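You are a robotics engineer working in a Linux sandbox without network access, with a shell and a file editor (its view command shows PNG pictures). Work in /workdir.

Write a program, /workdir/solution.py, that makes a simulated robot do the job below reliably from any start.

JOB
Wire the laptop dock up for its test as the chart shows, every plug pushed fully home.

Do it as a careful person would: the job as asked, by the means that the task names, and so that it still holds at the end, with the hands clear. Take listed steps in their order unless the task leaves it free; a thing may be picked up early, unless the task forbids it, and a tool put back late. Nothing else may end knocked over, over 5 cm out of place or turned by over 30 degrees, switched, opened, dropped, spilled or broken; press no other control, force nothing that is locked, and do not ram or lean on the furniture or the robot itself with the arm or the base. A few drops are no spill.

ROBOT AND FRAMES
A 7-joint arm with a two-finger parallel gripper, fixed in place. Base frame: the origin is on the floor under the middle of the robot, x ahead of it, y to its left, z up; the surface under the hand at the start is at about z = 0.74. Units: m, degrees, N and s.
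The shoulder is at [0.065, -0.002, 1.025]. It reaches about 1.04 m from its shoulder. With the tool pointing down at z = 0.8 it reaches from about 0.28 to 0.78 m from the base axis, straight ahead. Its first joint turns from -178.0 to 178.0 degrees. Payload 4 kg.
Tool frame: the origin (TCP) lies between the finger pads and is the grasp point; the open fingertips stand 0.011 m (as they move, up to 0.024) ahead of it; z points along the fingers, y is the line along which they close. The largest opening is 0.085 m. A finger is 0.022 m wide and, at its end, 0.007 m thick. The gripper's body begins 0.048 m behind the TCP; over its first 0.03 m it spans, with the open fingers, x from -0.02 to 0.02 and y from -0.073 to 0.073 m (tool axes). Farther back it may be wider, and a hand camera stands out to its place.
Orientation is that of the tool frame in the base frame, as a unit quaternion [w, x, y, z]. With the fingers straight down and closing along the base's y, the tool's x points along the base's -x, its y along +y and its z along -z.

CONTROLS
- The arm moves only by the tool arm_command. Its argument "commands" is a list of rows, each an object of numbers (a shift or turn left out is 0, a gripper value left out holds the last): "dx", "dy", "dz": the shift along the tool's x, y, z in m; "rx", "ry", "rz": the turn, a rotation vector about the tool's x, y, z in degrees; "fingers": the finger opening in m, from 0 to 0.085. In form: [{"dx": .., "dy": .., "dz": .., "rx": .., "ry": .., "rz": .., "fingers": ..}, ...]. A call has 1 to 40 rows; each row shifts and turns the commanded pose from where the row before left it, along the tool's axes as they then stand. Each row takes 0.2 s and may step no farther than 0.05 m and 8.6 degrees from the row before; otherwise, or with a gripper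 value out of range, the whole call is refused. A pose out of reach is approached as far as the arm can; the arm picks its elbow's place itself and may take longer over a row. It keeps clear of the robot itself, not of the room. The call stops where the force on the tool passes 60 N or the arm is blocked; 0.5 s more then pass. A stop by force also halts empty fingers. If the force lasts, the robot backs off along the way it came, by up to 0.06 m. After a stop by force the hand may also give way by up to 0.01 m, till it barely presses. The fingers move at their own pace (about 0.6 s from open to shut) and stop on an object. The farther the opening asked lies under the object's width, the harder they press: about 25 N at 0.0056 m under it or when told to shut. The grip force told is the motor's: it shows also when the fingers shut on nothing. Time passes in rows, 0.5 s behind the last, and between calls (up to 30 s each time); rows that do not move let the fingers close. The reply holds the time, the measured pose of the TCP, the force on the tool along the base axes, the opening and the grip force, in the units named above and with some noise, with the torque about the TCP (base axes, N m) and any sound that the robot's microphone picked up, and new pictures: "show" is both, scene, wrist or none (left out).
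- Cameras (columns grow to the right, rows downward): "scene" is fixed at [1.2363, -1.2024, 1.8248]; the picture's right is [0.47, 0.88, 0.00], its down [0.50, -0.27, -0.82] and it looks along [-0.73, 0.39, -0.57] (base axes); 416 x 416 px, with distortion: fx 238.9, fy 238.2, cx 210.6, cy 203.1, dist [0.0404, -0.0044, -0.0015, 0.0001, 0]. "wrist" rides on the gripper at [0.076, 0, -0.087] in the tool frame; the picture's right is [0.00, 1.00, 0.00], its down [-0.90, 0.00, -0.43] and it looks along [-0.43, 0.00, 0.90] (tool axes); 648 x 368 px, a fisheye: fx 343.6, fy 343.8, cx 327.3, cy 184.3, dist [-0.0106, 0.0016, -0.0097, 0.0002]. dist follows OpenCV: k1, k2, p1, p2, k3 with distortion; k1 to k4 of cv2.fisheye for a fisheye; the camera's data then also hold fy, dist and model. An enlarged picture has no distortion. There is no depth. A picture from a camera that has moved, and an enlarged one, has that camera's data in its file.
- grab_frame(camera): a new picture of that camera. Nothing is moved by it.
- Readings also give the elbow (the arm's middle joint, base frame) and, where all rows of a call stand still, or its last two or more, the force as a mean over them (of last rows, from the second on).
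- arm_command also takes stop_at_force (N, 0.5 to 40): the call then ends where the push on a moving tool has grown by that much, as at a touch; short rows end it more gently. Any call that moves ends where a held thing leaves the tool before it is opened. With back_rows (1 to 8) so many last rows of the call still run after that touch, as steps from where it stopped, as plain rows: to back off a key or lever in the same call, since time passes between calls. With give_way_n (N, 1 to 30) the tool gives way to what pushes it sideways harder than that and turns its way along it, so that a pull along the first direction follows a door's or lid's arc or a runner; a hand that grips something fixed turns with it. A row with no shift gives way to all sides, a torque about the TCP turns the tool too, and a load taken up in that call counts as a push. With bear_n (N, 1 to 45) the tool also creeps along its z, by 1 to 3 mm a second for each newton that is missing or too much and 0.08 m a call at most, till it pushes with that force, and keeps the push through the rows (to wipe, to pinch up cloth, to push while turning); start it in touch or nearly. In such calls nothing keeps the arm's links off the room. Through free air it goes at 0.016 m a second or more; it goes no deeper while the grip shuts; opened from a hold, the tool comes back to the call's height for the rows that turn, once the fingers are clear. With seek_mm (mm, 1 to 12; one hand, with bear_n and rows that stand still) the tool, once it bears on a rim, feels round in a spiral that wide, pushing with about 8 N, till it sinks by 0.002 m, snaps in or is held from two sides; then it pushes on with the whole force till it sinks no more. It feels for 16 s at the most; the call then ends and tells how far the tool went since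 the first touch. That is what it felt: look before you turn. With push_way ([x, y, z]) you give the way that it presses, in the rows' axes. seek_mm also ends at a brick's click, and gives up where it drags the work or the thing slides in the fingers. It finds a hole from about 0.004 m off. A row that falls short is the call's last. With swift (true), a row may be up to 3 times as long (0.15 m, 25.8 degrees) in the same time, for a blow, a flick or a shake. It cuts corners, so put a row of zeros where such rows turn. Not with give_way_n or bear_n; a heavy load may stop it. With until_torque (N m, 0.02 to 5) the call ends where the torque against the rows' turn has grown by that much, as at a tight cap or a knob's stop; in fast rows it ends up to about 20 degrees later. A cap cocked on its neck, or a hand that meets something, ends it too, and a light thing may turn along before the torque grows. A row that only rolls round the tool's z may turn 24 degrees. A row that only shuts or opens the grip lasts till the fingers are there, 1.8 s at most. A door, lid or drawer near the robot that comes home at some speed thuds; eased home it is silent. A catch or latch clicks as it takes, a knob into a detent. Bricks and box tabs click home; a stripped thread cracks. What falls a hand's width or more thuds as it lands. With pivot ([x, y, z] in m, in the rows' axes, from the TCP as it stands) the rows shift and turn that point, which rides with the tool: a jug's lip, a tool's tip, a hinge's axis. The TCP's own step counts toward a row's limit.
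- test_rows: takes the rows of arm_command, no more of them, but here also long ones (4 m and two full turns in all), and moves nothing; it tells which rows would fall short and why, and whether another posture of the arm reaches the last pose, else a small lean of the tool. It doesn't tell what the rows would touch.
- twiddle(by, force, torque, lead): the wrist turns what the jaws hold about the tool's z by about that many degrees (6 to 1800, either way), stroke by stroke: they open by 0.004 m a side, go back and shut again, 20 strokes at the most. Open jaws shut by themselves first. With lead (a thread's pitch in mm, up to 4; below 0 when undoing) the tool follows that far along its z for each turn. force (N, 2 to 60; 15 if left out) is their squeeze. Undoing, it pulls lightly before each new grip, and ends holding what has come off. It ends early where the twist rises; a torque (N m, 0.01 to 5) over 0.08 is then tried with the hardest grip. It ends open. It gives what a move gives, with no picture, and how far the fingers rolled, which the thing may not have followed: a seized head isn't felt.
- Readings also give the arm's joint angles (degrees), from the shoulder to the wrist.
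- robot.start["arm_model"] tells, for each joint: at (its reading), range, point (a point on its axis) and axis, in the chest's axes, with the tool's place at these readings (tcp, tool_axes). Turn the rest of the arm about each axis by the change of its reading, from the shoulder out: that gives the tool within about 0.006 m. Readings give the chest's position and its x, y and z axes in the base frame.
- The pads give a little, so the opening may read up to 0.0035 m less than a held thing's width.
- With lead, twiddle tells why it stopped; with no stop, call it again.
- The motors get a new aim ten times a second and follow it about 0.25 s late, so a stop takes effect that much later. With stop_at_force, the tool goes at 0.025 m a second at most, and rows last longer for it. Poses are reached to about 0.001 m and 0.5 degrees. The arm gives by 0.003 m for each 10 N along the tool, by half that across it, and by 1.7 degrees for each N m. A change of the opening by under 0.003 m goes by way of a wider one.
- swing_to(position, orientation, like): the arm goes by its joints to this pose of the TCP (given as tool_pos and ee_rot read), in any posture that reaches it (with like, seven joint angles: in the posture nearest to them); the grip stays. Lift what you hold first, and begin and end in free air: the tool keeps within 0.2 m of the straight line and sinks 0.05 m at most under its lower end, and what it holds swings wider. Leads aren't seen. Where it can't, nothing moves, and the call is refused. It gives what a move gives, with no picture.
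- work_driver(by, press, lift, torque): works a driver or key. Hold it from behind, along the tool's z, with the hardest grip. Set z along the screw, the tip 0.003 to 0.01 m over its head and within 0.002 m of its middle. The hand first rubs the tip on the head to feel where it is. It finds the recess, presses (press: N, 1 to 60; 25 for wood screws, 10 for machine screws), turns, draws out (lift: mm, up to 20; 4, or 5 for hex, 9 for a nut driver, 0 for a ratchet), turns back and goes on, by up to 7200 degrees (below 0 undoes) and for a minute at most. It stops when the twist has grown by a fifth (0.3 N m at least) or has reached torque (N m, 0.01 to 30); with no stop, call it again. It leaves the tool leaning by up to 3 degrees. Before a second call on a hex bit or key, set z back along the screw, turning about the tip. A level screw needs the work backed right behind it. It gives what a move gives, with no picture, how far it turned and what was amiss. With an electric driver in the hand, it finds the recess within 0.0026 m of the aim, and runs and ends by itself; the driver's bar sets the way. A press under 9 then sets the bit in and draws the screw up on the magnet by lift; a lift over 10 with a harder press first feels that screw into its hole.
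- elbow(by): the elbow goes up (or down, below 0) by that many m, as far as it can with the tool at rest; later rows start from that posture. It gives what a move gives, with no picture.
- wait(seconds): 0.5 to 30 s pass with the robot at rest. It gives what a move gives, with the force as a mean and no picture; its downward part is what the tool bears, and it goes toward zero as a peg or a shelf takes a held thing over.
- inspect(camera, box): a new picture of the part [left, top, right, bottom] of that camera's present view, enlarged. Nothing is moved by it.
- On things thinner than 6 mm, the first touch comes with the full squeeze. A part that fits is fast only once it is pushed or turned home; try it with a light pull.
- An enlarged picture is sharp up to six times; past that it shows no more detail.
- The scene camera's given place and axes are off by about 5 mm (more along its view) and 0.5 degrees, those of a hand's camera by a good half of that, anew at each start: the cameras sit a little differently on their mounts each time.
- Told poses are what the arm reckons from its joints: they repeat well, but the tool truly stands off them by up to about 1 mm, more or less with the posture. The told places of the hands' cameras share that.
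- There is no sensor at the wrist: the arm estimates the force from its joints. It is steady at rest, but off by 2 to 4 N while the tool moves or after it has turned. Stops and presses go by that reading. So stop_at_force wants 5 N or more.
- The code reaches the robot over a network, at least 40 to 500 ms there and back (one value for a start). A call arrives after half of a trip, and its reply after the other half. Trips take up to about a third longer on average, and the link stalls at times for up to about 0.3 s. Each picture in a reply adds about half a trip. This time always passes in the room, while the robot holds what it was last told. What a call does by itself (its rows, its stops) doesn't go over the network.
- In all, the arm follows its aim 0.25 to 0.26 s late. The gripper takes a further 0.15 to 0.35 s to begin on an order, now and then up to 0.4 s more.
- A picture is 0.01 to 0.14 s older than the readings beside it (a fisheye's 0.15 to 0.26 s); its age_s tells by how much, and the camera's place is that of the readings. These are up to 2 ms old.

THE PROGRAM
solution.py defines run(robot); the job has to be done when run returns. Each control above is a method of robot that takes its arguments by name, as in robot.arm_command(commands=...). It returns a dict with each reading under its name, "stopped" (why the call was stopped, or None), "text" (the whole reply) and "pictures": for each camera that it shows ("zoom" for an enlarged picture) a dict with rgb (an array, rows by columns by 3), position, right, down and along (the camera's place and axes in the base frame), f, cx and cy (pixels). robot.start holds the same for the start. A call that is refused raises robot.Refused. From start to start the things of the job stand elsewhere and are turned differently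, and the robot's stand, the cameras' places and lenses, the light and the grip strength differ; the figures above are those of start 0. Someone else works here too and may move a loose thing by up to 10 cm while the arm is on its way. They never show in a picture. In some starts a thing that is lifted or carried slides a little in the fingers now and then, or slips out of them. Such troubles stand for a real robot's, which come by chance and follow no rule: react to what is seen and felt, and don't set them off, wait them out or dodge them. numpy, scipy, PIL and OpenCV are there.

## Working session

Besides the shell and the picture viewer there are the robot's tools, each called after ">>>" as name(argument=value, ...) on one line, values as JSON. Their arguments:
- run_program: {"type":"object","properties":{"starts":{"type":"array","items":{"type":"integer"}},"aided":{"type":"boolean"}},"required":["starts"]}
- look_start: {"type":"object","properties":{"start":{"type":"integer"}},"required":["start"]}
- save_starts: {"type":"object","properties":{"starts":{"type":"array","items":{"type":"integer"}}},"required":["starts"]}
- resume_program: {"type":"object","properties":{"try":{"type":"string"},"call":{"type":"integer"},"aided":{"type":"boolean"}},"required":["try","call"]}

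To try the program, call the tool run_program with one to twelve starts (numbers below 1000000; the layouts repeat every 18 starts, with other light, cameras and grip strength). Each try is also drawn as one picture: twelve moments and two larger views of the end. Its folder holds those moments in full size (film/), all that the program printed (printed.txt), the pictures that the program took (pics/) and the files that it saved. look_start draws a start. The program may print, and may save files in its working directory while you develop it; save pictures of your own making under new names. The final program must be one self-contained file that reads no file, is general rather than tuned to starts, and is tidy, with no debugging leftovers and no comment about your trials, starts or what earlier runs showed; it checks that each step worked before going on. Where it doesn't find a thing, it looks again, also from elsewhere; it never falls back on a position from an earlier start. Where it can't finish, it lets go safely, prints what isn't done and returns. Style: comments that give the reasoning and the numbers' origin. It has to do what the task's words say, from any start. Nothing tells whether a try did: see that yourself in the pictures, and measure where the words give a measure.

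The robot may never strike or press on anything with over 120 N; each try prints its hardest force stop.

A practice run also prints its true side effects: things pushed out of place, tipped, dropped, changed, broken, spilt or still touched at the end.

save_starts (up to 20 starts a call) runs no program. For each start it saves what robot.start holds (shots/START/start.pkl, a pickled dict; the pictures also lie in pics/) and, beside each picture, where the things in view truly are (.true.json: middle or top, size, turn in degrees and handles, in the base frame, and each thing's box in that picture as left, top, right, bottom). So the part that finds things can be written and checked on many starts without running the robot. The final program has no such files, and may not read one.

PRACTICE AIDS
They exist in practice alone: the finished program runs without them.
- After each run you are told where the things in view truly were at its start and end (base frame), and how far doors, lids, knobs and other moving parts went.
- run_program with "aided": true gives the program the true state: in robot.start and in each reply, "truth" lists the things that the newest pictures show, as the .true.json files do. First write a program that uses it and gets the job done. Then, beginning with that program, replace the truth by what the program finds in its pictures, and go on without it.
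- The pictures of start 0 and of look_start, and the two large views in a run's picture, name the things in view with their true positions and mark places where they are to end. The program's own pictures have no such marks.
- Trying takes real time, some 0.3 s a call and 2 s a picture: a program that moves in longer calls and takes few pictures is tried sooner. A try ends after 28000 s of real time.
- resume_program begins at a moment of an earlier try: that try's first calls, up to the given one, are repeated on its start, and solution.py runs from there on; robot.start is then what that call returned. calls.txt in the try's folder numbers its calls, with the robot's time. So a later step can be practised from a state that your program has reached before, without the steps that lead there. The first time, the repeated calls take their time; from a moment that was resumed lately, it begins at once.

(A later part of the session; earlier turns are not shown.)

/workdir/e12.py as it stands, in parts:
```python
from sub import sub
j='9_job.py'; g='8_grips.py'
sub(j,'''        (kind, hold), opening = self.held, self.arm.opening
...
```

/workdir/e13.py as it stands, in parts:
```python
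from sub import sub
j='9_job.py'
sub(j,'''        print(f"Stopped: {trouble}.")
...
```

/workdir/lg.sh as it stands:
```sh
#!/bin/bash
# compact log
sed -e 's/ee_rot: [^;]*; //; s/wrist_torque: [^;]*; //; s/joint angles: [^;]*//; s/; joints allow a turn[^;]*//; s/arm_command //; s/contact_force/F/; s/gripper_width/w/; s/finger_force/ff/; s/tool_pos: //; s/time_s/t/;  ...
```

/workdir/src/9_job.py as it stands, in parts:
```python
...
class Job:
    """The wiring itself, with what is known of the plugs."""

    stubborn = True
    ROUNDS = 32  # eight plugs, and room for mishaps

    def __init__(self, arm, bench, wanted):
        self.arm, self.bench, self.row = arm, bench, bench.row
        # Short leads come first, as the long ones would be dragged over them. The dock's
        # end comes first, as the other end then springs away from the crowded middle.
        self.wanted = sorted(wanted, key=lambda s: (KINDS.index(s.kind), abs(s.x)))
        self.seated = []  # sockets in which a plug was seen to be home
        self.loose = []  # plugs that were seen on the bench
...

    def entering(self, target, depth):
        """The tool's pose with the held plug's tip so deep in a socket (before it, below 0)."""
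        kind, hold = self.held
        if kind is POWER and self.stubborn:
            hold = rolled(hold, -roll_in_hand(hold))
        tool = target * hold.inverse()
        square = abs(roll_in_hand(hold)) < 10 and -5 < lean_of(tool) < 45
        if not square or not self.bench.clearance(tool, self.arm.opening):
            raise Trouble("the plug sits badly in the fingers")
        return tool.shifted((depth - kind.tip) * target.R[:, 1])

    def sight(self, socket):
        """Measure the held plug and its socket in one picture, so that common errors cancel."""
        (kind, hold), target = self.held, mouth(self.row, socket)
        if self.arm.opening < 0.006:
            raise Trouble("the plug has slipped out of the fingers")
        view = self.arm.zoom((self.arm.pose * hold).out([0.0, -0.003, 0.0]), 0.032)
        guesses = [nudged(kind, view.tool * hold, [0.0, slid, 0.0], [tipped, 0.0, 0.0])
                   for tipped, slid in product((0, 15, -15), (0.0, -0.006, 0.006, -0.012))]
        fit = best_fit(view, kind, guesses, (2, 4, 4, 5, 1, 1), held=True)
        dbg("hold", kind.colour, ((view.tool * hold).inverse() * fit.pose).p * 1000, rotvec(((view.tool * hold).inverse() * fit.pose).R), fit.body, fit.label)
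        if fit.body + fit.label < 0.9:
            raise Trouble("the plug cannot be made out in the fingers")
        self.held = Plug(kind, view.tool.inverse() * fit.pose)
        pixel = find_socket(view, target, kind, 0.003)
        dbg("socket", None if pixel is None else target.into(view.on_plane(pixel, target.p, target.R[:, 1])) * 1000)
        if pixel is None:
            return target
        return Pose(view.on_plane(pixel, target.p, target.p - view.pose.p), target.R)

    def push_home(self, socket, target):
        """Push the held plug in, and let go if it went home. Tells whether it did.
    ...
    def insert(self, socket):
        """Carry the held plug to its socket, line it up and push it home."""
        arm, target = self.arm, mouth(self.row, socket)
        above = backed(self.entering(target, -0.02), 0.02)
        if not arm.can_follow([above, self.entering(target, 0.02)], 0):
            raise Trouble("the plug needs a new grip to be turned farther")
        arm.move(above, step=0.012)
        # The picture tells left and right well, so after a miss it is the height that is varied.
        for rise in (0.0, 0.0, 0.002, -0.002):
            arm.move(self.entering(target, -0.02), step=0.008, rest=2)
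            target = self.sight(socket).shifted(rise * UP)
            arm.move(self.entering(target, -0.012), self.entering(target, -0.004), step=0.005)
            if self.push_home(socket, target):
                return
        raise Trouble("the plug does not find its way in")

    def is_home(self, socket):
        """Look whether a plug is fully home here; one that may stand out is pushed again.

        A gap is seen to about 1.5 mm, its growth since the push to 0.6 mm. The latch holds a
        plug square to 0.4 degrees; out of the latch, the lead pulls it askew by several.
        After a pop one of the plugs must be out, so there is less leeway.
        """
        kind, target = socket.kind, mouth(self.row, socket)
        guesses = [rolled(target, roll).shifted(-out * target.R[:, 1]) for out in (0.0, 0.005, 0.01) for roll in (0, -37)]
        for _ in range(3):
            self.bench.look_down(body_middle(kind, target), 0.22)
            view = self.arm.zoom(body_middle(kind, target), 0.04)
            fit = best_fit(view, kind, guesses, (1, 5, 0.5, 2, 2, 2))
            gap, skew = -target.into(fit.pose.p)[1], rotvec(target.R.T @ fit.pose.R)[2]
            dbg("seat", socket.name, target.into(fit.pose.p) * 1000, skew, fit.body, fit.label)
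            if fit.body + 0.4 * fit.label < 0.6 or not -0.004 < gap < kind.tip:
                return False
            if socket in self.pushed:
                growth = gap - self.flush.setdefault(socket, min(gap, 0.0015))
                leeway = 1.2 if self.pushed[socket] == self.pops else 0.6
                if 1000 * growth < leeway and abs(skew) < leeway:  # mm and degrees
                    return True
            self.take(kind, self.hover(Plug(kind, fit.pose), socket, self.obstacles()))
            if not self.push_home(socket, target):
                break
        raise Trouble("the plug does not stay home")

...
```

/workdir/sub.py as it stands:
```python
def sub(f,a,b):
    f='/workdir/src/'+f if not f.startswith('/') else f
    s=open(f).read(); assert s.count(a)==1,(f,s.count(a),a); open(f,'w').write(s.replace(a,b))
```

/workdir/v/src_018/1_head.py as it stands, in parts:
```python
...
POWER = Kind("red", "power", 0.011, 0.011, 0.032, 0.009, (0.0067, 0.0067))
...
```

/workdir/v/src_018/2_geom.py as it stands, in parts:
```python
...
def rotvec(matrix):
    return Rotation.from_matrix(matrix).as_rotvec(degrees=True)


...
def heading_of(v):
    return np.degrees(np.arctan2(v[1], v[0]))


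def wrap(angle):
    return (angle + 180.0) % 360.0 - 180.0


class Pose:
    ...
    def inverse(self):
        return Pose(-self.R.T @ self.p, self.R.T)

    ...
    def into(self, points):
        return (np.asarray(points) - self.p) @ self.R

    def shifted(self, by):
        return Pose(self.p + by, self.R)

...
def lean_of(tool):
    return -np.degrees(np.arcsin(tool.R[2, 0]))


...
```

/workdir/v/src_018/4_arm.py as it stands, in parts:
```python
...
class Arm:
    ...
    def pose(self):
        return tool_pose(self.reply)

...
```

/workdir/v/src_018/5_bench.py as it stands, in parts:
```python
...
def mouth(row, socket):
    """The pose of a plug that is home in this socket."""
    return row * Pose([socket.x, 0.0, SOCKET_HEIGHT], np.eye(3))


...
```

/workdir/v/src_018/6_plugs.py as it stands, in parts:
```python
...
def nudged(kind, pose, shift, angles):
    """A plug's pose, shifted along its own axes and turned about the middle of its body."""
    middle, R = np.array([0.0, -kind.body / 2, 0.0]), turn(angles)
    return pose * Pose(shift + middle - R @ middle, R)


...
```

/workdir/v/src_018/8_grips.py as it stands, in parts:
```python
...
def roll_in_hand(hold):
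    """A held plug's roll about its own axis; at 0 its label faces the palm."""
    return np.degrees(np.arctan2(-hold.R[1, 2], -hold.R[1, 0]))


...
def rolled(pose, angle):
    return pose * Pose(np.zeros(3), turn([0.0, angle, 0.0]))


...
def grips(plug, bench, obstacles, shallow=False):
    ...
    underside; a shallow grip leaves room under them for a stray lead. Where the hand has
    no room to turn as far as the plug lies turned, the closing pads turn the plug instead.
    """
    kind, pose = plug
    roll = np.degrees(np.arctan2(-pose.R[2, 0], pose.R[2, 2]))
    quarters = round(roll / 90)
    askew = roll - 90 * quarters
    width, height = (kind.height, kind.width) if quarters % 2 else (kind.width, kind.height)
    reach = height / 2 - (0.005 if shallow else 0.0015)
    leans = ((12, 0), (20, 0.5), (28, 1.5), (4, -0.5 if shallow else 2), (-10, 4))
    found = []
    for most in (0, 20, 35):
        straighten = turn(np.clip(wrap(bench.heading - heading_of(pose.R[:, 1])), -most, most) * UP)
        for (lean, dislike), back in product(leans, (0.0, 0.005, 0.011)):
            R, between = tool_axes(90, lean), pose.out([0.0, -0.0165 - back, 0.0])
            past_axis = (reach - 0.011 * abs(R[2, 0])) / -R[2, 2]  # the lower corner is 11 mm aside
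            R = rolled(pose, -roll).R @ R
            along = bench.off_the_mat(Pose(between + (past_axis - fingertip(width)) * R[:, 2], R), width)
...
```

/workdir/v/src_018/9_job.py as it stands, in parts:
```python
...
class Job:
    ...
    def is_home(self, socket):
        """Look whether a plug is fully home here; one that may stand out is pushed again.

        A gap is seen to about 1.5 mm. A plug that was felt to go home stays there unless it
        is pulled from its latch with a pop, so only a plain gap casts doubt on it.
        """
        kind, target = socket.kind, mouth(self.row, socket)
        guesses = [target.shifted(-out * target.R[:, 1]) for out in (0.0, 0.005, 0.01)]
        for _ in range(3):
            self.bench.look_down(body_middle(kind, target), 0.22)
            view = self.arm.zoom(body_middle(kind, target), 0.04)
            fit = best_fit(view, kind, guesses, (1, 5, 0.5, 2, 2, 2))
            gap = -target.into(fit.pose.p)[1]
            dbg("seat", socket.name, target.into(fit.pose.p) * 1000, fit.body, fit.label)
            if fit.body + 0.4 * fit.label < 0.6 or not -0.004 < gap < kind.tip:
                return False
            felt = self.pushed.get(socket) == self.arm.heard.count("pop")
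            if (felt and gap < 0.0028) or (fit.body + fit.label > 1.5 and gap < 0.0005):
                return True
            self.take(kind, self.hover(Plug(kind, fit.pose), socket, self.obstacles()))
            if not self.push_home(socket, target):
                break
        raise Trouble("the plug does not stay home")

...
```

View /workdir/v/a.png

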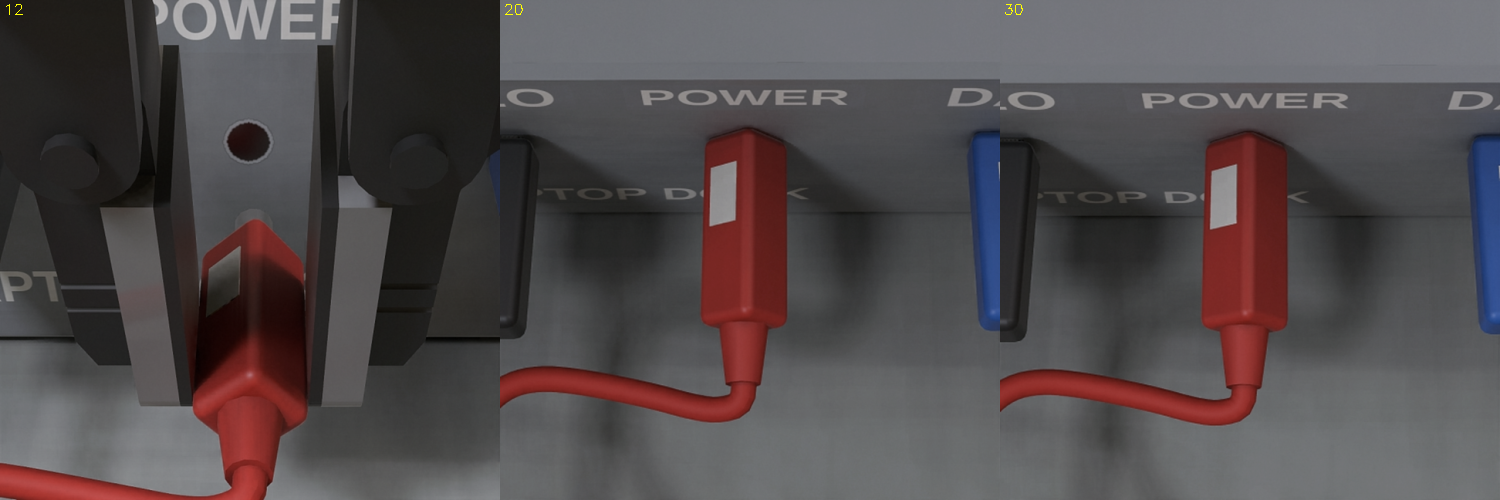

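```bash
cd /workdir && python3 - <<'EOF'
from sub import sub
sub('9_job.py','''    stubborn = True
''','')
sub('9_job.py','''        if kind is POWER and self.stubborn:
            hold = rolled(hold, -roll_in_hand(hold))
        tool = target * hold.inverse()
        square = abs(roll_in_hand(hold)) < 10 and -5 < lean_of(tool) < 45
''','''        tool = target * hold.inverse()
        square = abs(roll_in_hand(tool.inverse() * self.row)) < 10 and -5 < lean_of(tool) < 45
''')
sub('9_job.py','''    def entering(self, target, depth):''','''    def target(self, socket):
        """The pose in which the held plug is to end.

        A power plug's barrel is round, so one that its lead keeps rolling over goes in as it is.
        """
        as_it_is = socket.kind is POWER and self.failures[socket] > 0
        return rolled(mouth(self.row, socket), as_it_is * roll_in_hand(self.held.pose))

    def entering(self, target, depth):''')
sub('9_job.py','''        (kind, hold), target = self.held, mouth(self.row, socket)
''','''        (kind, hold), target = self.held, self.target(socket)
''')
sub('9_job.py','''        arm, target = self.arm, mouth(self.row, socket)
''','''        arm, target = self.arm, self.target(socket)
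''')
sub('9_job.py','''        guesses = [rolled(target, roll).shifted(-out * target.R[:, 1]) for out in (0.0, 0.005, 0.01) for roll in (0, -37)]
''','''        rolls = (0, 40, -40, 90, -90, 135, -135, 180) if kind is POWER else (0,)
        guesses = [nudged(kind, target, [0.0, -out, 0.0], [0.0, roll, 0.0])
                   for roll, out in product(rolls, (0.0, 0.005, 0.01))]
''')
sub('9_job.py','''(1, 5, 0.5, 2, 2, 2))''','''(1, 5, 0.5, 2, 10 if kind is POWER else 2, 2))''')
sub('9_job.py','''            if not self.push_home(socket, target):
                break
''','''            if not self.push_home(socket, self.target(socket)):
                break
''')
sub('8_grips.py','''    reach = height / 2 - (0.005 if shallow else 0.0015)
''','''    shallow = shallow and abs(askew) < 15  # it would miss the lower edge of a rolled plug
    reach = height / 2 - (0.005 if shallow else 0.0015)
''')
EOF
sed -n '/def is_home/,/does not stay home/p' src/9_job.py; cat faults.py | head -90; python3 mkresume.py 018_start1 "dock POWER" 0 && ./build.sh resume.py
```

```text
    def is_home(self, socket):
        """Look whether a plug is fully home here; one that may stand out is pushed again.

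        A gap is seen to about 1.5 mm, its growth since the push to 0.6 mm. The latch holds a
        plug square to 0.4 degrees; out of the latch, the lead pulls it askew by several.
        After a pop one of the plugs must be out, so there is less leeway.
        """
        kind, target = socket.kind, mouth(self.row, socket)
        rolls = (0, 40, -40, 90, -90, 135, -135, 180) if kind is POWER else (0,)
        guesses = [nudged(kind, target, [0.0, -out, 0.0], [0.0, roll, 0.0])
                   for roll, out in product(rolls, (0.0, 0.005, 0.01))]
        for _ in range(3):
            self.bench.look_down(body_middle(kind, target), 0.22)
            view = self.arm.zoom(body_middle(kind, target), 0.04)
            fit = best_fit(view, kind, guesses, (1, 5, 0.5, 2, 10 if kind is POWER else 2, 2))
            gap, skew = -target.into(fit.pose.p)[1], rotvec(target.R.T @ fit.pose.R)[2]
            dbg("seat", socket.name, target.into(fit.pose.p) * 1000, skew, fit.body, fit.label)
            if fit.body + 0.4 * fit.label < 0.6 or not -0.004 < gap < kind.tip:
                return False
            if socket in self.pushed:
                growth = gap - self.flush.setdefault(socket, min(gap, 0.0015))
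                leeway = 1.2 if self.pushed[socket] == self.pops else 0.6
                if 1000 * growth < leeway and abs(skew) < leeway:  # mm and degrees
                    return True
            self.take(kind, self.hover(Plug(kind, fit.pose), socket, self.obstacles()))
            if not self.push_home(socket, self.target(socket)):
                break
        raise Trouble("the plug does not stay home")


_PLANS = {(-0.1334, 0.3521, 1.0714): {'dock NET': [('front',)], 'monitor VIDEO': [('throw', 0.053, 0.022, 56, -39)], 'dock POWER': [('throw', 0.005, 0.016, -68, -28)], 'supply 19 V': [('grip', 0.002, 0.0, 9)]}, (0.1992, 0.3189, 1.0988): {'dock NET': [('front',)], 'switch 2': [('throw', 0.045, -0.013, -40, 48)], 'disk DATA': [('pull', 0.005)], 'dock VIDEO': [('throw', 0.053, 0.025, 65, 39)], 'monitor VIDEO': [('throw', -0.04, -0.018, -61, -20)], 'dock POWER': [('throw', 0.021, -0.003, -27, 32)], 'supply 19 V': [('throw', -0.002, 0.026, -62, 48)]}, (0.5425, -0.0284, 1.0154): {'dock NET': [('front',)], 'dock DATA': [('lift',)], 'disk DATA': [('front',)], 'dock VIDEO': [('throw', -0.038, 0.046, -42, 26)], 'supply 19 V': [('throw', 0.003, 0.032, -55, 25)]}, (0.3226, 0.3272, 1.0515): {'dock DATA': [('pull', 0.002)], 'disk DATA': [('front',)], 'monitor VIDEO': [('grip', -0.001, 0.001, -5)], 'dock POWER': [('throw', -0.042, 0.025, 70, -34)], 'supply 19 V': [('pull', 0.005)]}, (0.5268, -0.005, 1.0481): {'dock NET': [('throw', 0.011, 0.036, -6, -8)], 'switch 2': [('grip', -0.009, 0.001, 10)], 'dock DATA': [('front',)], 'dock VIDEO': [('lift',)], 'monitor VIDEO': [('throw', -0.042, 0.038, -29, -5)]}, (0.1182, 0.4445, 1.0535): {'switch 2': [('throw', 0.028, 0.008, -29, -10)], 'dock DATA': [('throw', 0.059, 0.047, 18, 0)], 'disk DATA': [('throw', -0.027, 0.033, 51, -14)],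 'dock POWER': [('front',)]}, (0.0872, 0.4517, 1.0233): {'dock NET': [('front',)], 'switch 2': [('throw', 0.032, 0.025, -29, 45)], 'dock DATA': [('front',)], 'disk DATA': [('front',)], 'dock VIDEO': [('front',)], 'monitor VIDEO': [('lift',)], 'dock POWER': [('lift',)], 'supply 19 V': [('front',)]}, (0.4899, -0.0842, 1.0542): {'dock DATA': [('lift',)], 'dock VIDEO': [('pull', 0.007)], 'monitor VIDEO': [('front',)], 'dock POWER': [('lift',)]}, (0.4187, 0.1106, 1.0435): {'dock NET': [('front',)], 'disk DATA': [('lift',)], 'dock VIDEO': [('front',)], 'monitor VIDEO': [('front',)], 'supply 19 V': [('front',)]}, (0.3101, 0.402, 1.0189): {'dock NET': [('throw', -0.007, 0.022, -39, 19)], 'switch 2': [('throw', -0.003, -0.012, -62, -37)], 'dock DATA': [('throw', -0.037, -0.027, -5, -12)], 'disk DATA': [('front',)], 'dock VIDEO': [('grip', -0.01, 0.001, -7)], 'monitor VIDEO': [('throw', 0.04, -0.0, -65, 11)], 'dock POWER': [('front',)], 'supply 19 V': [('front',)]}, (0.4412, -0.1297, 1.1113): {'dock DATA': [('lift',)], 'disk DATA': [('throw', -0.043, 0.018, 9, 46)], 'monitor VIDEO': [('throw', 0.047, -0.03, -55, 7)], 'dock POWER': [('throw', 0.016, 0.041, -17, -7)], 'supply 19 V': [('throw', 0.057, 0.0, 65, 41)]}, (0.4496, 0.1607, 1.0927): {'dock NET': [('throw', 0.058, 0.01, -12, -18)], 'dock DATA': [('throw', -0.003, -0.02, 17, -6)], 'disk DATA': [('lift',)], 'monitor VIDEO': [('front',)], 'dock POWER': [('pull', 0.006)], 'supply 19 V': [('throw', -0.041, 0.049, -29, 11)]}}
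_plan = {}
def _fault(socket, *names):
    L = _plan.get(socket.name, [])
    if L and L[0][0] in names:
        f = L.pop(0); dbg("FAULT", socket.name, f); print("[fault]", socket.name, f); return f
def _slip(arm):
    arm.fingers(arm.opening + 0.008); arm.fingers(0.0)
_init, _pick, _sight, _take, _home, _choose = Job.__init__, Job.pick, Job.sight, Job.take, Job.is_home, Job.choose
def _i(self, arm, *a):
    _init(self, arm, *a); _plan.update(_PLANS.get(tuple(arm.robot.start["tool_pos"]), {}))
def _p(self, rough, socket):
    self._socket = socket; arm = self.arm
    f = _fault(socket, "moved")
    if f:
        self.loose.remove(rough); rough = Plug(rough.kind, rough.pose.shifted(self.row.R @ [f[1], f[2], 0])); self.loose.append(rough)
    _pick(self, rough, socket)
    f = _fault(socket, "lift", "throw")
    if f and f[0] == "throw":   # dx, dy, yaw, roll
        plug = arm.aim * self.held.pose
        for k in (1, 0.8, 0.6, 0.4, 0):
            new = rolled(Pose(plug.p + self.row.R @ [f[1], f[2], 0], turn([0, 0, k * f[3]]) @ plug.R), k * f[4]) * self.held.pose.inverse()
            if arm.can_follow([new], 3) and self.bench.clearance(new, 0.03) > 0.003: break
        dbg("throw share", k); back = arm.aim
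        arm.move(new, step=0.012); arm.fingers(arm.opening + 0.02); arm.move(backed(arm.aim, 0.04)); arm.move(back, fingers=0.0, rest=3)
    elif f: _slip(arm)
def _s(self, socket):
    if _fault(socket, "front"): _slip(self.arm)
    t = _sight(self, socket); f = _fault(socket, "miss")
    return t.shifted(t.R @ [f[1], 0, f[2]]) if f else t
def _t(self, kind, grip, *way):
    f = way and _fault(self._socket, "grip")   # along, up, pitch
    if f:
        plug = grip.tool * grip.hold; tool = self.bench.off_the_mat(nudged(kind, plug, [0, f[1], f[2]], [f[3], 0, 0]) * grip.hold.inverse(), grip.width)
        grip = grip._replace(tool=tool); way = [backed(tool, 0.07)]
    _take(self, kind, grip, *way)
def _h(self, socket):
    f = self.pushed.get(socket) is not None and _fault(socket, "pull")
    if f:
        t = mouth(self.row, socket); _take(self, socket.kind, self.hover(Plug(socket.kind, t), socket, self.obstacles()))
        pops = self.arm.heard.count("pop")
        for k in range(14):
            self.arm.press(self.arm.aim.shifted(-0.001 * t.R[:, 1]))
            if self.arm.heard.count("pop") > pops: break
        self.arm.press(self.entering(t, socket.kind.tip - f[1]), step=0.002); self.arm.press(self.arm.pose)
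        self.let_go()
    return _home(self, socket)
def _c(self):
    L = _plan.get("order")
    if not L: return _choose(self)
    name = L.pop(0); s = next(s for s in SOCKETS if s.name == name)
    return min((p for p in self.loose if p.kind is s.kind), key=lambda p: p.pose.gap(mouth(self.row, s))[0]), s
Job.__init__, Job.pick, Job.sight, Job.take, Job.is_home, Job.choose = _i, _p, _s, _t, _h, _c
```

>>> resume_program(try="018_start1", call=425, aided=true)

```text
start 1: the program ran to its end; ended at 989 s after 51 calls; force stops 0; side effects: none; picture: runs/021_start1/film.png
truly, at the start (base frame, m): yellow network lead middle [0.187, 0.4, 0.743]; yellow network plug middle [0.242, 0.455, 0.746], turned -74.0 degrees; yellow network plug middle [0.263, 0.383, 0.746], turned -74.0 degrees; black video lead middle [0.159, 0.366, 0.742]; black video plug middle [0.142, 0.538, 0.745], turned -47.0 degrees; black video plug middle [0.329, 0.334, 0.745], turned -47.0 degrees; blue data lead middle [0.403, 0.17, 0.743]; blue data plug middle [0.424, 0.25, 0.745], turned -49.0 degrees; blue data plug middle [0.485, 0.179, 0.745], turned -49.0 degrees; red power lead middle [0.336, 0.129, 0.742]; red power plug middle [0.373, 0.305, 0.745], turned -66.0 degrees; red power plug middle [0.491, 0.037, 0.745], turned -66.0 degrees; wiring chart middle [0.559, 0.489, 0.915], turned -46.0 degrees
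truly, at the end (base frame, m): yellow network lead middle [0.262, 0.391, 0.776]; yellow network plug middle [0.283, 0.466, 0.782], turned -45.0 degrees; yellow network plug middle [0.336, 0.413, 0.782], turned -45.0 degrees; black video lead middle [0.199, 0.401, 0.756]; black video plug middle [0.17, 0.573, 0.782], turned -45.0 degrees; black video plug middle [0.365, 0.376, 0.782], turned -45.0 degrees; blue data lead middle [0.415, 0.231, 0.777]; blue data plug middle [0.431, 0.312, 0.782], turned -45.0 degrees; blue data plug middle [0.496, 0.246, 0.782], turned -45.0 degrees; red power lead middle [0.432, 0.212, 0.765]; red power plug middle [0.398, 0.345, 0.782], turned -45.0 degrees; red power plug middle [0.605, 0.137, 0.782], turned -46.0 degrees; wiring chart middle [0.559, 0.489, 0.915], turned -46.0 degrees
dock POWER: the plug sits badly in the fingers.
All eight plugs are home.
```

```bash
cd /workdir && ./lg.sh runs/021* 170 | grep '^#' | head -60
```

```text
# [1] ROW [0.3915 0.3695 0.7396] 44.9347 [-0.0022 -0.004  -0.0021] [-0.0851 -0.0154 -0.0254] [1.0096 1.0255 0.9649]
# [3] loose [('red', 2.0, [0.012, -0.06], 26)]
# [3] options [('dock POWER', 1.4)]
# [5] close red [0.3577 0.3194 0.7446] [ 0.019  -0.0735  0.0049] [  9.5392 -36.9096  26.5776] 1.0 1.0
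# [6] leads [-52. -50. -48. -46. -44.] 0.0 0.0 True
# [6] grip [0.3507 0.2972 0.7688] 0.9822 0.0244 [-0.0161  0.      0.026 ] 12.4257
# [9] TROUBLE dock POWER the plug sits badly in the fingers
# [15] seat dock POWER [0. 0. 0.] -0.0 0.0 0.45
# [17] loose [('red', 2.04, [0.013, -0.06], 26)]
# [17] options [('dock POWER', 2.9)]
# [19] close red [0.3587 0.3188 0.7447] [ 0.0201 -0.0732  0.0049] [  9.5097 -36.7852  26.3583] 1.0 1.0
# [20] leads [-52. -50. -48. -46. -44.] 0.0 0.0 True
# [20] grip [0.3517 0.2966 0.7688] 0.9639 0.0244 [-0.0161 -0.      0.026 ] 12.4986
# [26] hold red [0.2411 0.8624 0.4303] [0.1606 0.0282 0.2337] 0.9643 1.0
# [26] socket [-0.0961  0.      0.4278]
# [28] push 0.009 [-0.6372  5.7353 -0.2604] [-2.6658  7.8057 -2.3766] 
# [29] push 0.017 [-0.9897 10.8849 -0.1829] [-0.5217 14.1855 -1.9466] snap
# [34] seat dock POWER [-0.665   1.6011 -0.6479] 0.1667 0.9907 1.0
# [36] seat monitor VIDEO [-1.0748  1.3275  0.1181] 0.061 0.881 1.0
# [38] seat switch 2 [-0.415   1.3497 -0.1566] 0.1432 1.0 1.0
# [40] seat dock NET [-0.5514  1.4855 -0.0983] 0.1298 1.0 1.0
# [42] seat dock VIDEO [-0.2428  0.4611  0.0049] -0.1186 1.0 1.0
# [44] seat dock POWER [-0.5492  1.6787 -0.592 ] 0.1492 0.972 1.0
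# [46] seat dock DATA [-0.6495  1.8024 -0.1872] 0.2104 0.9914 1.0
# [48] seat disk DATA [-0.968   1.9728 -0.0969] 0.0344 0.9914 1.0
# [50] seat supply 19 V [-0.6757  2.3282 -0.1771] -0.5211 0.9259 1.0
# [51] real seconds 128.2176 cpu 6.7894
```

```bash
cd /workdir && python3 - <<'EOF'
from sub import sub
sub('9_job.py','''        A gap is seen to about 1.5 mm, its growth since the push to 0.6 mm. The latch holds a
        plug square to 0.4 degrees; out of the latch, the lead pulls it askew by several.
        After a pop one of the plugs must be out, so there is less leeway.
''','''        A gap is seen to about 1.5 mm, its growth since the push to 0.6 mm. A plug that lies
        flush is square to 0.4 degrees; one that stands out is pulled askew by its lead.
        A pop means that some plug was pulled at, so there is less leeway after one.
''')
sub('9_job.py','''            gap, skew = -target.into(fit.pose.p)[1], rotvec(target.R.T @ fit.pose.R)[2]
''','''            gap = -target.into(fit.pose.p)[1]
            skew = wrap(heading_of(fit.pose.R[:, 1]) - self.bench.heading)
''')
sub('9_job.py','not -0.004 < gap','not -0.006 < gap')
EOF
./build.sh; cat st.py
```

```text
from dev import *
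for d in sorted(glob.glob(f'runs/{sys.argv[1]}*'),key=lambda d:int(d.split('start')[1])):
    r=Run(d); o=d.split('_')[1]+': '
    H=[(n,l.split()[1],nums(l)) for n,l in events(r,'hold')]
    o+=f'holds {len(H)} minq {min(h[2][6]+h[2][7] for h in H):.2f} '+' '.join(f'[{n} {c} y{x[1]:.0f} z{x[2]:.0f} p{x[3]:.0f}]' for n,c,x in H if abs(x[1])>2.5 or abs(x[2])>2 or abs(x[3])>4)
    P=[(n,nums(l),'snap' in l) for n,l in events(r,'push')]
    first=[x[2] for n,x,s in P if x[0]==0.009]; o+=f' first {min(first):.1f}..{max(first):.1f} pushes {len(P)} nosnap {[n for n,x,s in P if x[0]>0.009 and not s]} Fmax {max(x[5] for n,x,s in P):.0f}'
    S=[(n,nums(l.split("[")[1])) for n,l in events(r,'seat')][-8:]
    o+=f' seat {min(x[1] for n,x in S):.1f}..{max(x[1] for n,x in S):.1f} q {min(x[3] for n,x in S):.2f} nosock {len(events(r,"socket None"))} looks {len(events(r,"loose"))} swings {sum("swing_to" in l for l in r.log)}'
    C=[nums(l) for n,l in events(r,'close')]; o+=f' closeq {min(x[-2]+x[-1] for x in C):.2f}'
    o+=' heard '+str({m[1] for l in r.log if (m:=re.search(r'heard: (\w+)',l))}-{'snap'} or '')+' TR '+str([n for n,l in events(r,'TROUBLE')])
    print(o)
```

>>> run_program(starts=[100,101,102,103,104,105,106,107,108,109,110,111])

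```text
start 100: the program ran to its end; ended at 431 s after 218 calls; force stops 0; side effects: none; picture: runs/022_start100/film.png
truly, at the start (base frame, m): yellow network lead middle [0.28, 0.381, 0.743]; yellow network plug middle [0.307, 0.454, 0.746], turned -49.0 degrees; yellow network plug middle [0.357, 0.398, 0.746], turned -48.0 degrees; black video lead middle [0.217, 0.369, 0.737]; black video plug middle [0.193, 0.54, 0.745], turned -46.0 degrees; black video plug middle [0.387, 0.342, 0.745], turned -46.0 degrees; blue data lead middle [0.495, 0.203, 0.743]; blue data plug middle [0.526, 0.28, 0.745], turned -56.0 degrees; blue data plug middle [0.578, 0.203, 0.745], turned -56.0 degrees; red power lead middle [0.444, 0.121, 0.732]; red power plug middle [0.391, 0.292, 0.746], turned -39.0 degrees; blue port board middle [0.011, 0.692, 0.758], turned -45.0 degrees; charging board middle [0.07, 0.752, 0.76], turned -45.0 degrees; pink parts rest middle [0.002, 0.752, 0.747], turned -45.0 degrees; laptop ram board middle [-0.047, 0.747, 0.756], turned -45.0 degrees; yellow clock cell middle [0.035, 0.787, 0.757], turned -45.0 degrees
truly, at the end (base frame, m): yellow network lead middle [0.368, 0.427, 0.775]; yellow network plug middle [0.39, 0.501, 0.782], turned -45.0 degrees; yellow network plug middle [0.443, 0.448, 0.782], turned -45.0 degrees; black video lead middle [0.302, 0.438, 0.756]; black video plug middle [0.276, 0.608, 0.782], turned -45.0 degrees; black video plug middle [0.471, 0.412, 0.781], turned -45.0 degrees; blue data lead middle [0.522, 0.266, 0.777]; blue data plug middle [0.537, 0.347, 0.782], turned -45.0 degrees; blue data plug middle [0.603, 0.281, 0.782], turned -45.0 degrees; red power lead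 middle [0.535, 0.204, 0.757]; red power plug middle [0.504, 0.38, 0.782], turned -45.0 degrees; red power plug middle [0.712, 0.173, 0.782], turned -45.0 degrees; wiring chart middle [0.586, 0.6, 0.915], turned -44.0 degrees
All eight plugs are home.

start 101: the program ran to its end; ended at 421 s after 213 calls; force stops 0; side effects: none; picture: runs/022_start101/film.png
truly, at the start (base frame, m): yellow network lead middle [0.263, 0.251, 0.745]; yellow network plug middle [0.292, 0.323, 0.746], turned -51.0 degrees; yellow network plug middle [0.34, 0.265, 0.747], turned -52.0 degrees; black video lead middle [0.237, 0.311, 0.743]; black video plug middle [0.209, 0.482, 0.745], turned -44.0 degrees; black video plug middle [0.408, 0.289, 0.745], turned -44.0 degrees; blue data lead middle [0.431, 0.074, 0.743]; blue data plug middle [0.416, 0.154, 0.745], turned -25.0 degrees; blue data plug middle [0.5, 0.119, 0.745], turned -23.0 degrees; red power lead middle [0.442, 0.046, 0.742]; red power plug middle [0.44, 0.226, 0.745], turned -50.0 degrees; red power plug middle [0.613, -0.009, 0.745], turned -54.0 degrees; blue banded hard disk middle [0.682, -0.155, 0.796], turned -45.0 degrees; red banded hard disk middle [0.712, -0.185, 0.796], turned -45.0 degrees; wiring chart middle [0.643, 0.417, 0.915], turned -43.0 degrees; yellow banded hard disk middle [0.742, -0.214, 0.796], turned -45.0 degrees
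truly, at the end (base frame, m): yellow network lead middle [0.333, 0.321, 0.774]; yellow network plug middle [0.354, 0.395, 0.782], turned -45.0 degrees; yellow network plug middle [0.407, 0.342, 0.782], turned -45.0 degrees; black video lead middle [0.272, 0.349, 0.767]; black video plug middle [0.24, 0.502, 0.782], turned -45.0 degrees; black video plug middle [0.436, 0.306, 0.782], turned -45.0 degrees; blue data lead middle [0.486, 0.16, 0.776]; blue data plug middle [0.501, 0.241, 0.782], turned -45.0 degrees; blue data plug middle [0.567, 0.175, 0.782], turned -45.0 degrees; red power lead middle [0.5, 0.097, 0.757]; red power plug middle [0.469, 0.274, 0.782], turned -45.0 degrees; red power plug middle [0.676, 0.067, 0.782], turned -45.0 degrees; wiring chart middle [0.643, 0.417, 0.915], turned -43.0 degrees
All eight plugs are home.

start 102: the program ran to its end; ended at 638 s after 262 calls; force stops 0; side effects: none; picture: runs/022_start102/film.png
truly, at the start (base frame, m): yellow network lead middle [0.327, 0.243, 0.743]; yellow network plug middle [0.303, 0.317, 0.746], turned -11.0 degrees; yellow network plug middle [0.377, 0.303, 0.746], turned -11.0 degrees; black video lead middle [0.219, 0.254, 0.742]; black video plug middle [0.24, 0.425, 0.745], turned -60.0 degrees; black video plug middle [0.378, 0.185, 0.745], turned -60.0 degrees; blue data lead middle [0.495, 0.093, 0.743]; red power lead middle [0.46, -0.044, 0.731]; red power plug middle [0.38, 0.118, 0.746], turned -29.0 degrees; blue port board middle [0.011, 0.551, 0.758], turned -45.0 degrees; charging board middle [0.07, 0.61, 0.76], turned -45.0 degrees; yellow clock cell middle [0.035, 0.646, 0.757], turned -45.0 degrees; pink parts rest middle [0.002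, 0.61, 0.747], turned -45.0 degrees; laptop ram board middle [-0.047, 0.606, 0.756], turned -45.0 degrees
truly, at the end (base frame, m): yellow network lead middle [0.368, 0.285, 0.776]; yellow network plug middle [0.39, 0.36, 0.782], turned -45.0 degrees; yellow network plug middle [0.443, 0.307, 0.782], turned -45.0 degrees; black video lead middle [0.303, 0.297, 0.757]; black video plug middle [0.276, 0.467, 0.783], turned -45.0 degrees; black video plug middle [0.472, 0.271, 0.782], turned -45.0 degrees; blue data lead middle [0.521, 0.125, 0.777]; blue data plug middle [0.537, 0.206, 0.782], turned -45.0 degrees; blue data plug middle [0.603, 0.14, 0.782], turned -45.0 degrees; red power lead middle [0.534, 0.063, 0.757]; red power plug middle [0.504, 0.238, 0.782], turned -45.0 degrees; red power plug middle [0.712, 0.031, 0.782], turned -45.0 degrees; wiring chart middle [0.701, 0.335, 0.915], turned -38.0 degrees
All eight plugs are home.

start 103: the program ran to its end; ended at 502 s after 219 calls; force stops 0; side effects: none; picture: runs/022_start103/film.png
truly, at the start (base frame, m): yellow network lead middle [0.326, 0.402, 0.743]; yellow network plug middle [0.355, 0.474, 0.746], turned -50.0 degrees; yellow network plug middle [0.403, 0.417, 0.746], turned -50.0 degrees; black video lead middle [0.214, 0.403, 0.742]; black video plug middle [0.372, 0.333, 0.745], turned -60.0 degrees; blue data lead middle [0.501, 0.213, 0.743]; blue data plug middle [0.507, 0.295, 0.745], turned -39.0 degrees; blue data plug middle [0.58, 0.237, 0.745], turned -39.0 degrees; red power lead middle [0.488, 0.15, 0.742]; red power plug middle [0.448, 0.325, 0.745], turned -42.0 degrees; red power plug middle [0.667, 0.13, 0.745], turned -42.0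 degrees; blue banded hard disk middle [0.718, -0.049, 0.796], turned -45.0 degrees; grooved wall middle [0.654, -0.216, 0.771], turned -45.0 degrees; red banded hard disk middle [0.747, -0.078, 0.796], turned -45.0 degrees; grooved wall middle [0.698, -0.172, 0.771], turned -45.0 degrees; yellow banded hard disk middle [0.777, -0.108, 0.796], turned -45.0 degrees
truly, at the end (base frame, m): yellow network lead middle [0.368, 0.427, 0.776]; yellow network plug middle [0.39, 0.501, 0.782], turned -45.0 degrees; yellow network plug middle [0.443, 0.448, 0.782], turned -45.0 degrees; black video lead middle [0.303, 0.438, 0.757]; black video plug middle [0.275, 0.608, 0.783], turned -45.0 degrees; black video plug middle [0.471, 0.412, 0.782], turned -45.0 degrees; blue data lead middle [0.522, 0.266, 0.777]; blue data plug middle [0.537, 0.347, 0.782], turned -45.0 degrees; blue data plug middle [0.603, 0.281, 0.782], turned -45.0 degrees; red power lead middle [0.535, 0.203, 0.757]; red power plug middle [0.504, 0.38, 0.782], turned -45.0 degrees; red power plug middle [0.712, 0.173, 0.782], turned -45.0 degrees; wiring chart middle [0.647, 0.557, 0.915], turned -46.0 degrees
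All eight plugs are home.

start 104: the program ran to its end; ended at 481 s after 225 calls; force stops 0; side effects: none; picture: runs/022_start104/film.png
truly, at the start (base frame, m): yellow network lead middle [0.349, 0.463, 0.743]; yellow network plug middle [0.358, 0.54, 0.746], turned -35.0 degrees; yellow network plug middle [0.419, 0.497, 0.746], turned -35.0 degrees; black video lead middle [0.29, 0.438, 0.742]; black video plug middle [0.266, 0.609, 0.745], turned -45.0 degrees; black video plug middle [0.461, 0.412, 0.745], turned -45.0 degrees; blue data lead middle [0.523, 0.278, 0.743]; blue data plug middle [0.532, 0.36, 0.745], turned -40.0 degrees; blue data plug middle [0.603, 0.3, 0.745], turned -40.0 degrees; red power lead middle [0.497, 0.209, 0.742]; red power plug middle [0.508, 0.389, 0.745], turned -58.0 degrees; red power plug middle [0.663, 0.14, 0.745], turned -58.0 degrees; blue banded hard disk middle [0.753, -0.013, 0.796], turned -45.0 degrees; grooved wall middle [0.689, -0.18, 0.771], turned -45.0 degrees; red banded hard disk middle [0.783, -0.043, 0.796], turned -45.0 degrees; grooved wall middle [0.733, -0.136, 0.771], turned -45.0 degrees
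truly, at the end (base frame, m): yellow network lead middle [0.403, 0.462, 0.776]; yellow network plug middle [0.425, 0.537, 0.782], turned -45.0 degrees; yellow network plug middle [0.478, 0.484, 0.782], turned -45.0 degrees; black video lead middle [0.337, 0.475, 0.756]; black video plug middle [0.311, 0.644, 0.782], turned -45.0 degrees; black video plug middle [0.507, 0.448, 0.782], turned -45.0 degrees; blue data lead middle [0.557, 0.301, 0.777]; blue data plug middle [0.572, 0.382, 0.782], turned -45.0 degrees; blue data plug middle [0.638, 0.317, 0.782], turned -45.0 degrees; red power lead middle [0.57, 0.24, 0.757]; red power plug middle [0.54, 0.415, 0.782], turned -45.0 degrees; red power plug middle [0.747, 0.208, 0.782], turned -45.0 degrees; wiring chart middle [0.661, 0.57, 0.915], turned -40.0 degrees
All eight plugs are home.

start 105: the program ran to its end; ended at 483 s after 226 calls; force stops 0; side effects: none; picture: runs/022_start105/film.png
truly, at the start (base frame, m): yellow network lead middle [0.364, 0.365, 0.743]; yellow network plug middle [0.343, 0.44, 0.746], turned -13.0 degrees; yellow network plug middle [0.416, 0.423, 0.746], turned -13.0 degrees; black video lead middle [0.307, 0.364, 0.742]; black video plug middle [0.29, 0.536, 0.745], turned -48.0 degrees; black video plug middle [0.477, 0.331, 0.745], turned -48.0 degrees; blue data lead middle [0.515, 0.217, 0.743]; blue data plug middle [0.547, 0.293, 0.745], turned -57.0 degrees; blue data plug middle [0.597, 0.215, 0.745], turned -57.0 degrees; red power lead middle [0.497, 0.087, 0.735]; red power plug middle [0.469, 0.264, 0.745], turned -46.0 degrees; red power plug middle [0.674, 0.054, 0.745], turned -46.0 degrees; wiring chart middle [0.68, 0.51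, 0.915], turned -52.0 degrees
truly, at the end (base frame, m): yellow network lead middle [0.403, 0.391, 0.776]; yellow network plug middle [0.425, 0.466, 0.782], turned -45.0 degrees; yellow network plug middle [0.478, 0.413, 0.782], turned -45.0 degrees; black video lead middle [0.338, 0.403, 0.756]; black video plug middle [0.311, 0.573, 0.782], turned -45.0 degrees; black video plug middle [0.507, 0.377, 0.782], turned -45.0 degrees; blue data lead middle [0.557, 0.231, 0.778]; blue data plug middle [0.572, 0.312, 0.782], turned -45.0 degrees; blue data plug middle [0.638, 0.246, 0.782], turned -45.0 degrees; red power lead middle [0.57, 0.169, 0.757]; red power plug middle [0.54, 0.344, 0.782], turned -45.0 degrees; red power plug middle [0.747, 0.137, 0.782], turned -45.0 degrees; wiring chart middle [0.68, 0.51, 0.915], turned -52.0 degrees
All eight plugs are home.

start 106: the program ran to its end; ended at 465 s after 224 calls; force stops 0; side effects: none; picture: runs/022_start106/film.png
truly, at the start (base frame, m): yellow network lead middle [0.301, 0.356, 0.743]; yellow network plug middle [0.287, 0.432, 0.746], turned -18.0 degrees; yellow network plug middle [0.358, 0.408, 0.746], turned -18.0 degrees; black video lead middle [0.237, 0.364, 0.742]; black video plug middle [0.196, 0.532, 0.745], turned -40.0 degrees; black video plug middle [0.409, 0.354, 0.745], turned -40.0 degrees; blue data lead middle [0.434, 0.135, 0.743]; blue data plug middle [0.409, 0.213, 0.745], turned -17.0 degrees; blue data plug middle [0.498, 0.187, 0.745], turned -17.0 degrees; red power lead middle [0.385, 0.138, 0.736]; red power plug middle [0.35, 0.317, 0.746], turned -42.0 degrees; red power plug middle [0.561, 0.111, 0.745], turned -44.0 degrees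; blue banded hard disk middle [0.682, -0.084, 0.796], turned -45.0 degrees; red banded hard disk middle [0.712, -0.114, 0.796], turned -45.0 degrees; grooved wall middle [0.619, -0.251, 0.771], turned -45.0 degrees; grooved wall middle [0.663, -0.207, 0.771], turned -45.0 degrees
truly, at the end (base frame, m): yellow network lead middle [0.333, 0.391, 0.776]; yellow network plug middle [0.354, 0.466, 0.782], turned -45.0 degrees; yellow network plug middle [0.407, 0.413, 0.782], turned -45.0 degrees; black video lead middle [0.267, 0.404, 0.756]; black video plug middle [0.24, 0.573, 0.782], turned -45.0 degrees; black video plug middle [0.436, 0.377, 0.782], turned -45.0 degrees; blue data lead middle [0.486, 0.231, 0.776]; blue data plug middle [0.501, 0.312, 0.782], turned -45.0 degrees; blue data plug middle [0.567, 0.246, 0.782], turned -45.0 degrees; red power lead middle [0.499, 0.169, 0.757]; red power plug middle [0.469, 0.344, 0.782], turned -45.0 degrees; red power plug middle [0.676, 0.137, 0.782], turned -45.0 degrees; wiring chart middle [0.668, 0.467, 0.915], turned -44.0 degrees
All eight plugs are home.

start 107: the program ran to its end; ended at 422 s after 214 calls; force stops 0; side effects: none; picture: runs/022_start107/film.png
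truly, at the start (base frame, m): yellow network lead middle [0.298, 0.279, 0.743]; yellow network plug middle [0.34, 0.345, 0.746], turned -61.0 degrees; yellow network plug middle [0.376, 0.279, 0.746], turned -61.0 degrees; black video lead middle [0.178, 0.245, 0.734]; black video plug middle [0.167, 0.416, 0.745], turned -50.0 degrees; black video plug middle [0.345, 0.204, 0.745], turned -49.0 degrees; blue data plug middle [0.455, 0.177, 0.745], turned -50.0 degrees; red power lead middle [0.454, 0.055, 0.742]; red power plug middle [0.44, 0.234, 0.745], turned -50.0 degrees; blue port board middle [-0.025, 0.586, 0.758], turned -45.0 degrees
truly, at the end (base frame, m): yellow network lead middle [0.332, 0.321, 0.775]; yellow network plug middle [0.354, 0.395, 0.782], turned -45.0 degrees; yellow network plug middle [0.407, 0.342, 0.782], turned -45.0 degrees; black video lead middle [0.267, 0.332, 0.756]; black video plug middle [0.24, 0.502, 0.782], turned -45.0 degrees; black video plug middle [0.436, 0.306, 0.782], turned -45.0 degrees; blue data lead middle [0.486, 0.16, 0.777]; blue data plug middle [0.501, 0.241, 0.782], turned -45.0 degrees; blue data plug middle [0.567, 0.175, 0.782], turned -45.0 degrees; red power lead middle [0.5, 0.097, 0.757]; red power plug middle [0.469, 0.274, 0.782], turned -45.0 degrees; red power plug middle [0.676, 0.067, 0.782], turned -45.0 degrees; wiring chart middle [0.667, 0.408, 0.915], turned -47.0 degrees
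All eight plugs are home.

start 108: the program ran to its end; ended at 708 s after 295 calls; force stops 0; side effects: none; picture: runs/022_start108/film.png
truly, at the start (base frame, m): yellow network lead middle [0.117, 0.416, 0.743]; yellow network plug middle [0.079, 0.484, 0.746], turned 0.0 degrees; yellow network plug middle [0.154, 0.485, 0.746], turned 1.0 degrees; black video lead middle [0.056, 0.356, 0.736]; black video plug middle [-0.059, 0.484, 0.745], turned -11.0 degrees; black video plug middle [0.214, 0.43, 0.746], turned -12.0 degrees; blue data lead middle [0.419, 0.469, 0.743]; blue data plug middle [0.348, 0.511, 0.745], turned 25.0 degrees; blue data plug middle [0.433, 0.55, 0.745], turned 25.0 degrees; red power lead middle [0.308, 0.382, 0.742]; red power plug middle [0.218, 0.539, 0.745], turned -25.0 degrees; red power plug middle [0.485, 0.417, 0.745], turned -25.0 degrees
truly, at the end (base frame, m): yellow network lead middle [0.109, 0.512, 0.776]; yellow network plug middle [0.071, 0.58, 0.782], turned 0.0 degrees; yellow network plug middle [0.146, 0.58, 0.782], turned 0.0 degrees; black video lead middle [0.053, 0.474, 0.756]; black video plug middle [-0.085, 0.575, 0.782], turned 0.0 degrees; black video plug middle [0.192, 0.575, 0.782], turned 0.0 degrees; blue data lead middle [0.331, 0.507, 0.777]; blue data plug middle [0.284, 0.575, 0.782], turned 0.0 degrees; blue data plug middle [0.377, 0.575, 0.782], turned 0.0 degrees; red power lead middle [0.383, 0.472, 0.757]; red power plug middle [0.238, 0.575, 0.782], turned 0.0 degrees; red power plug middle [0.531, 0.575, 0.782], turned 0.0 degrees; wiring chart middle [0.177, 0.779, 0.915], turned 2.0 degrees
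All eight plugs are home.

start 109: the program ran to its end; ended at 485 s after 215 calls; force stops 0; side effects: none; picture: runs/022_start109/film.png
truly, at the start (base frame, m): yellow network lead middle [0.187, 0.4, 0.743]; yellow network plug middle [0.242, 0.455, 0.746], turned -74.0 degrees; yellow network plug middle [0.263, 0.383, 0.746], turned -74.0 degrees; black video lead middle [0.159, 0.366, 0.742]; black video plug middle [0.142, 0.538, 0.745], turned -47.0 degrees; black video plug middle [0.329, 0.334, 0.745], turned -47.0 degrees; blue data lead middle [0.403, 0.17, 0.743]; blue data plug middle [0.424, 0.25, 0.745], turned -49.0 degrees; blue data plug middle [0.485, 0.179, 0.745], turned -49.0 degrees; red power lead middle [0.336, 0.129, 0.742]; red power plug middle [0.373, 0.305, 0.745], turned -66.0 degrees; red power plug middle [0.491, 0.037, 0.745], turned -66.0 degrees; wiring chart middle [0.559, 0.489, 0.915], turned -46.0 degrees; blue banded hard disk middle [0.612, -0.084, 0.796], turned -45.0 degrees
truly, at the end (base frame, m): yellow network lead middle [0.262, 0.392, 0.776]; yellow network plug middle [0.284, 0.466, 0.782], turned -45.0 degrees; yellow network plug middle [0.336, 0.413, 0.782], turned -45.0 degrees; black video lead middle [0.196, 0.404, 0.756]; black video plug middle [0.169, 0.573, 0.782], turned -45.0 degrees; black video plug middle [0.366, 0.377, 0.782], turned -45.0 degrees; blue data lead middle [0.416, 0.231, 0.777]; blue data plug middle [0.431, 0.312, 0.782], turned -45.0 degrees; blue data plug middle [0.497, 0.246, 0.782], turned -45.0 degrees; red power lead middle [0.429, 0.168, 0.757]; red power plug middle [0.398, 0.344, 0.782], turned -45.0 degrees; red power plug middle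 [0.605, 0.137, 0.782], turned -45.0 degrees; wiring chart middle [0.559, 0.489, 0.915], turned -46.0 degrees
All eight plugs are home.

start 110: the program ran to its end; ended at 631 s after 282 calls; force stops 0; side effects: none; picture: runs/022_start110/film.png
truly, at the start (base frame, m): yellow network lead middle [0.294, 0.401, 0.743]; yellow network plug middle [0.303, 0.478, 0.746], turned -35.0 degrees; yellow network plug middle [0.364, 0.435, 0.746], turned -35.0 degrees; black video lead middle [0.248, 0.403, 0.742]; black video plug middle [0.262, 0.575, 0.745], turned -58.0 degrees; black video plug middle [0.409, 0.341, 0.745], turned -58.0 degrees; blue data lead middle [0.507, 0.187, 0.743]; blue data plug middle [0.511, 0.27, 0.745], turned -37.0 degrees; blue data plug middle [0.585, 0.214, 0.745], turned -37.0 degrees; red power lead middle [0.484, 0.099, 0.739]; red power plug middle [0.417, 0.266, 0.745], turned -33.0 degrees; red power plug middle [0.664, 0.108, 0.745], turned -33.0 degrees; blue port board middle [0.011, 0.692, 0.758], turned -45.0 degrees
truly, at the end (base frame, m): yellow network lead middle [0.368, 0.427, 0.776]; yellow network plug middle [0.389, 0.502, 0.782], turned -45.0 degrees; yellow network plug middle [0.443, 0.448, 0.782], turned -45.0 degrees; black video lead middle [0.302, 0.438, 0.756]; black video plug middle [0.276, 0.608, 0.782], turned -45.0 degrees; black video plug middle [0.471, 0.412, 0.782], turned -45.0 degrees; blue data lead middle [0.521, 0.266, 0.778]; blue data plug middle [0.537, 0.347, 0.782], turned -45.0 degrees; blue data plug middle [0.603, 0.281, 0.782], turned -45.0 degrees; red power lead middle [0.534, 0.204, 0.757]; red power plug middle [0.504, 0.38, 0.782],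 turned -45.0 degrees; red power plug middle [0.712, 0.173, 0.782], turned -45.0 degrees; wiring chart middle [0.626, 0.527, 0.915], turned -47.0 degrees
All eight plugs are home.

start 111: the program ran to its end; ended at 504 s after 238 calls; force stops 0; side effects: none; picture: runs/022_start111/film.png
truly, at the start (base frame, m): yellow network lead middle [0.329, 0.3, 0.747]; yellow network plug middle [0.326, 0.382, 0.746], turned -27.0 degrees; yellow network plug middle [0.407, 0.33, 0.749], turned -43.0 degrees; black video lead middle [0.28, 0.303, 0.742]; black video plug middle [0.224, 0.468, 0.745], turned -32.0 degrees; black video plug middle [0.453, 0.316, 0.745], turned -36.0 degrees; blue data lead middle [0.459, 0.119, 0.746]; blue data plug middle [0.465, 0.201, 0.745], turned -38.0 degrees; blue data plug middle [0.537, 0.146, 0.745], turned -37.0 degrees; red power lead middle [0.51, 0.095, 0.742]; red power plug middle [0.484, 0.274, 0.745], turned -46.0 degrees; red power plug middle [0.688, 0.062, 0.745], turned -46.0 degrees; wiring chart middle [0.689, 0.464, 0.915], turned -45.0 degrees
truly, at the end (base frame, m): yellow network lead middle [0.368, 0.356, 0.78]; yellow network plug middle [0.39, 0.431, 0.782], turned -45.0 degrees; yellow network plug middle [0.443, 0.378, 0.782], turned -45.0 degrees; black video lead middle [0.302, 0.368, 0.756]; black video plug middle [0.276, 0.538, 0.782], turned -45.0 degrees; black video plug middle [0.472, 0.342, 0.782], turned -45.0 degrees; blue data lead middle [0.522, 0.195, 0.777]; blue data plug middle [0.537, 0.276, 0.782], turned -45.0 degrees; blue data plug middle [0.603, 0.211, 0.782], turned -45.0 degrees; red power lead middle [0.535, 0.132, 0.757]; red power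 plug middle [0.504, 0.309, 0.782], turned -45.0 degrees; red power plug middle [0.712, 0.102, 0.782], turned -45.0 degrees; wiring chart middle [0.689, 0.464, 0.915], turned -45.0 degrees
All eight plugs are home.
```

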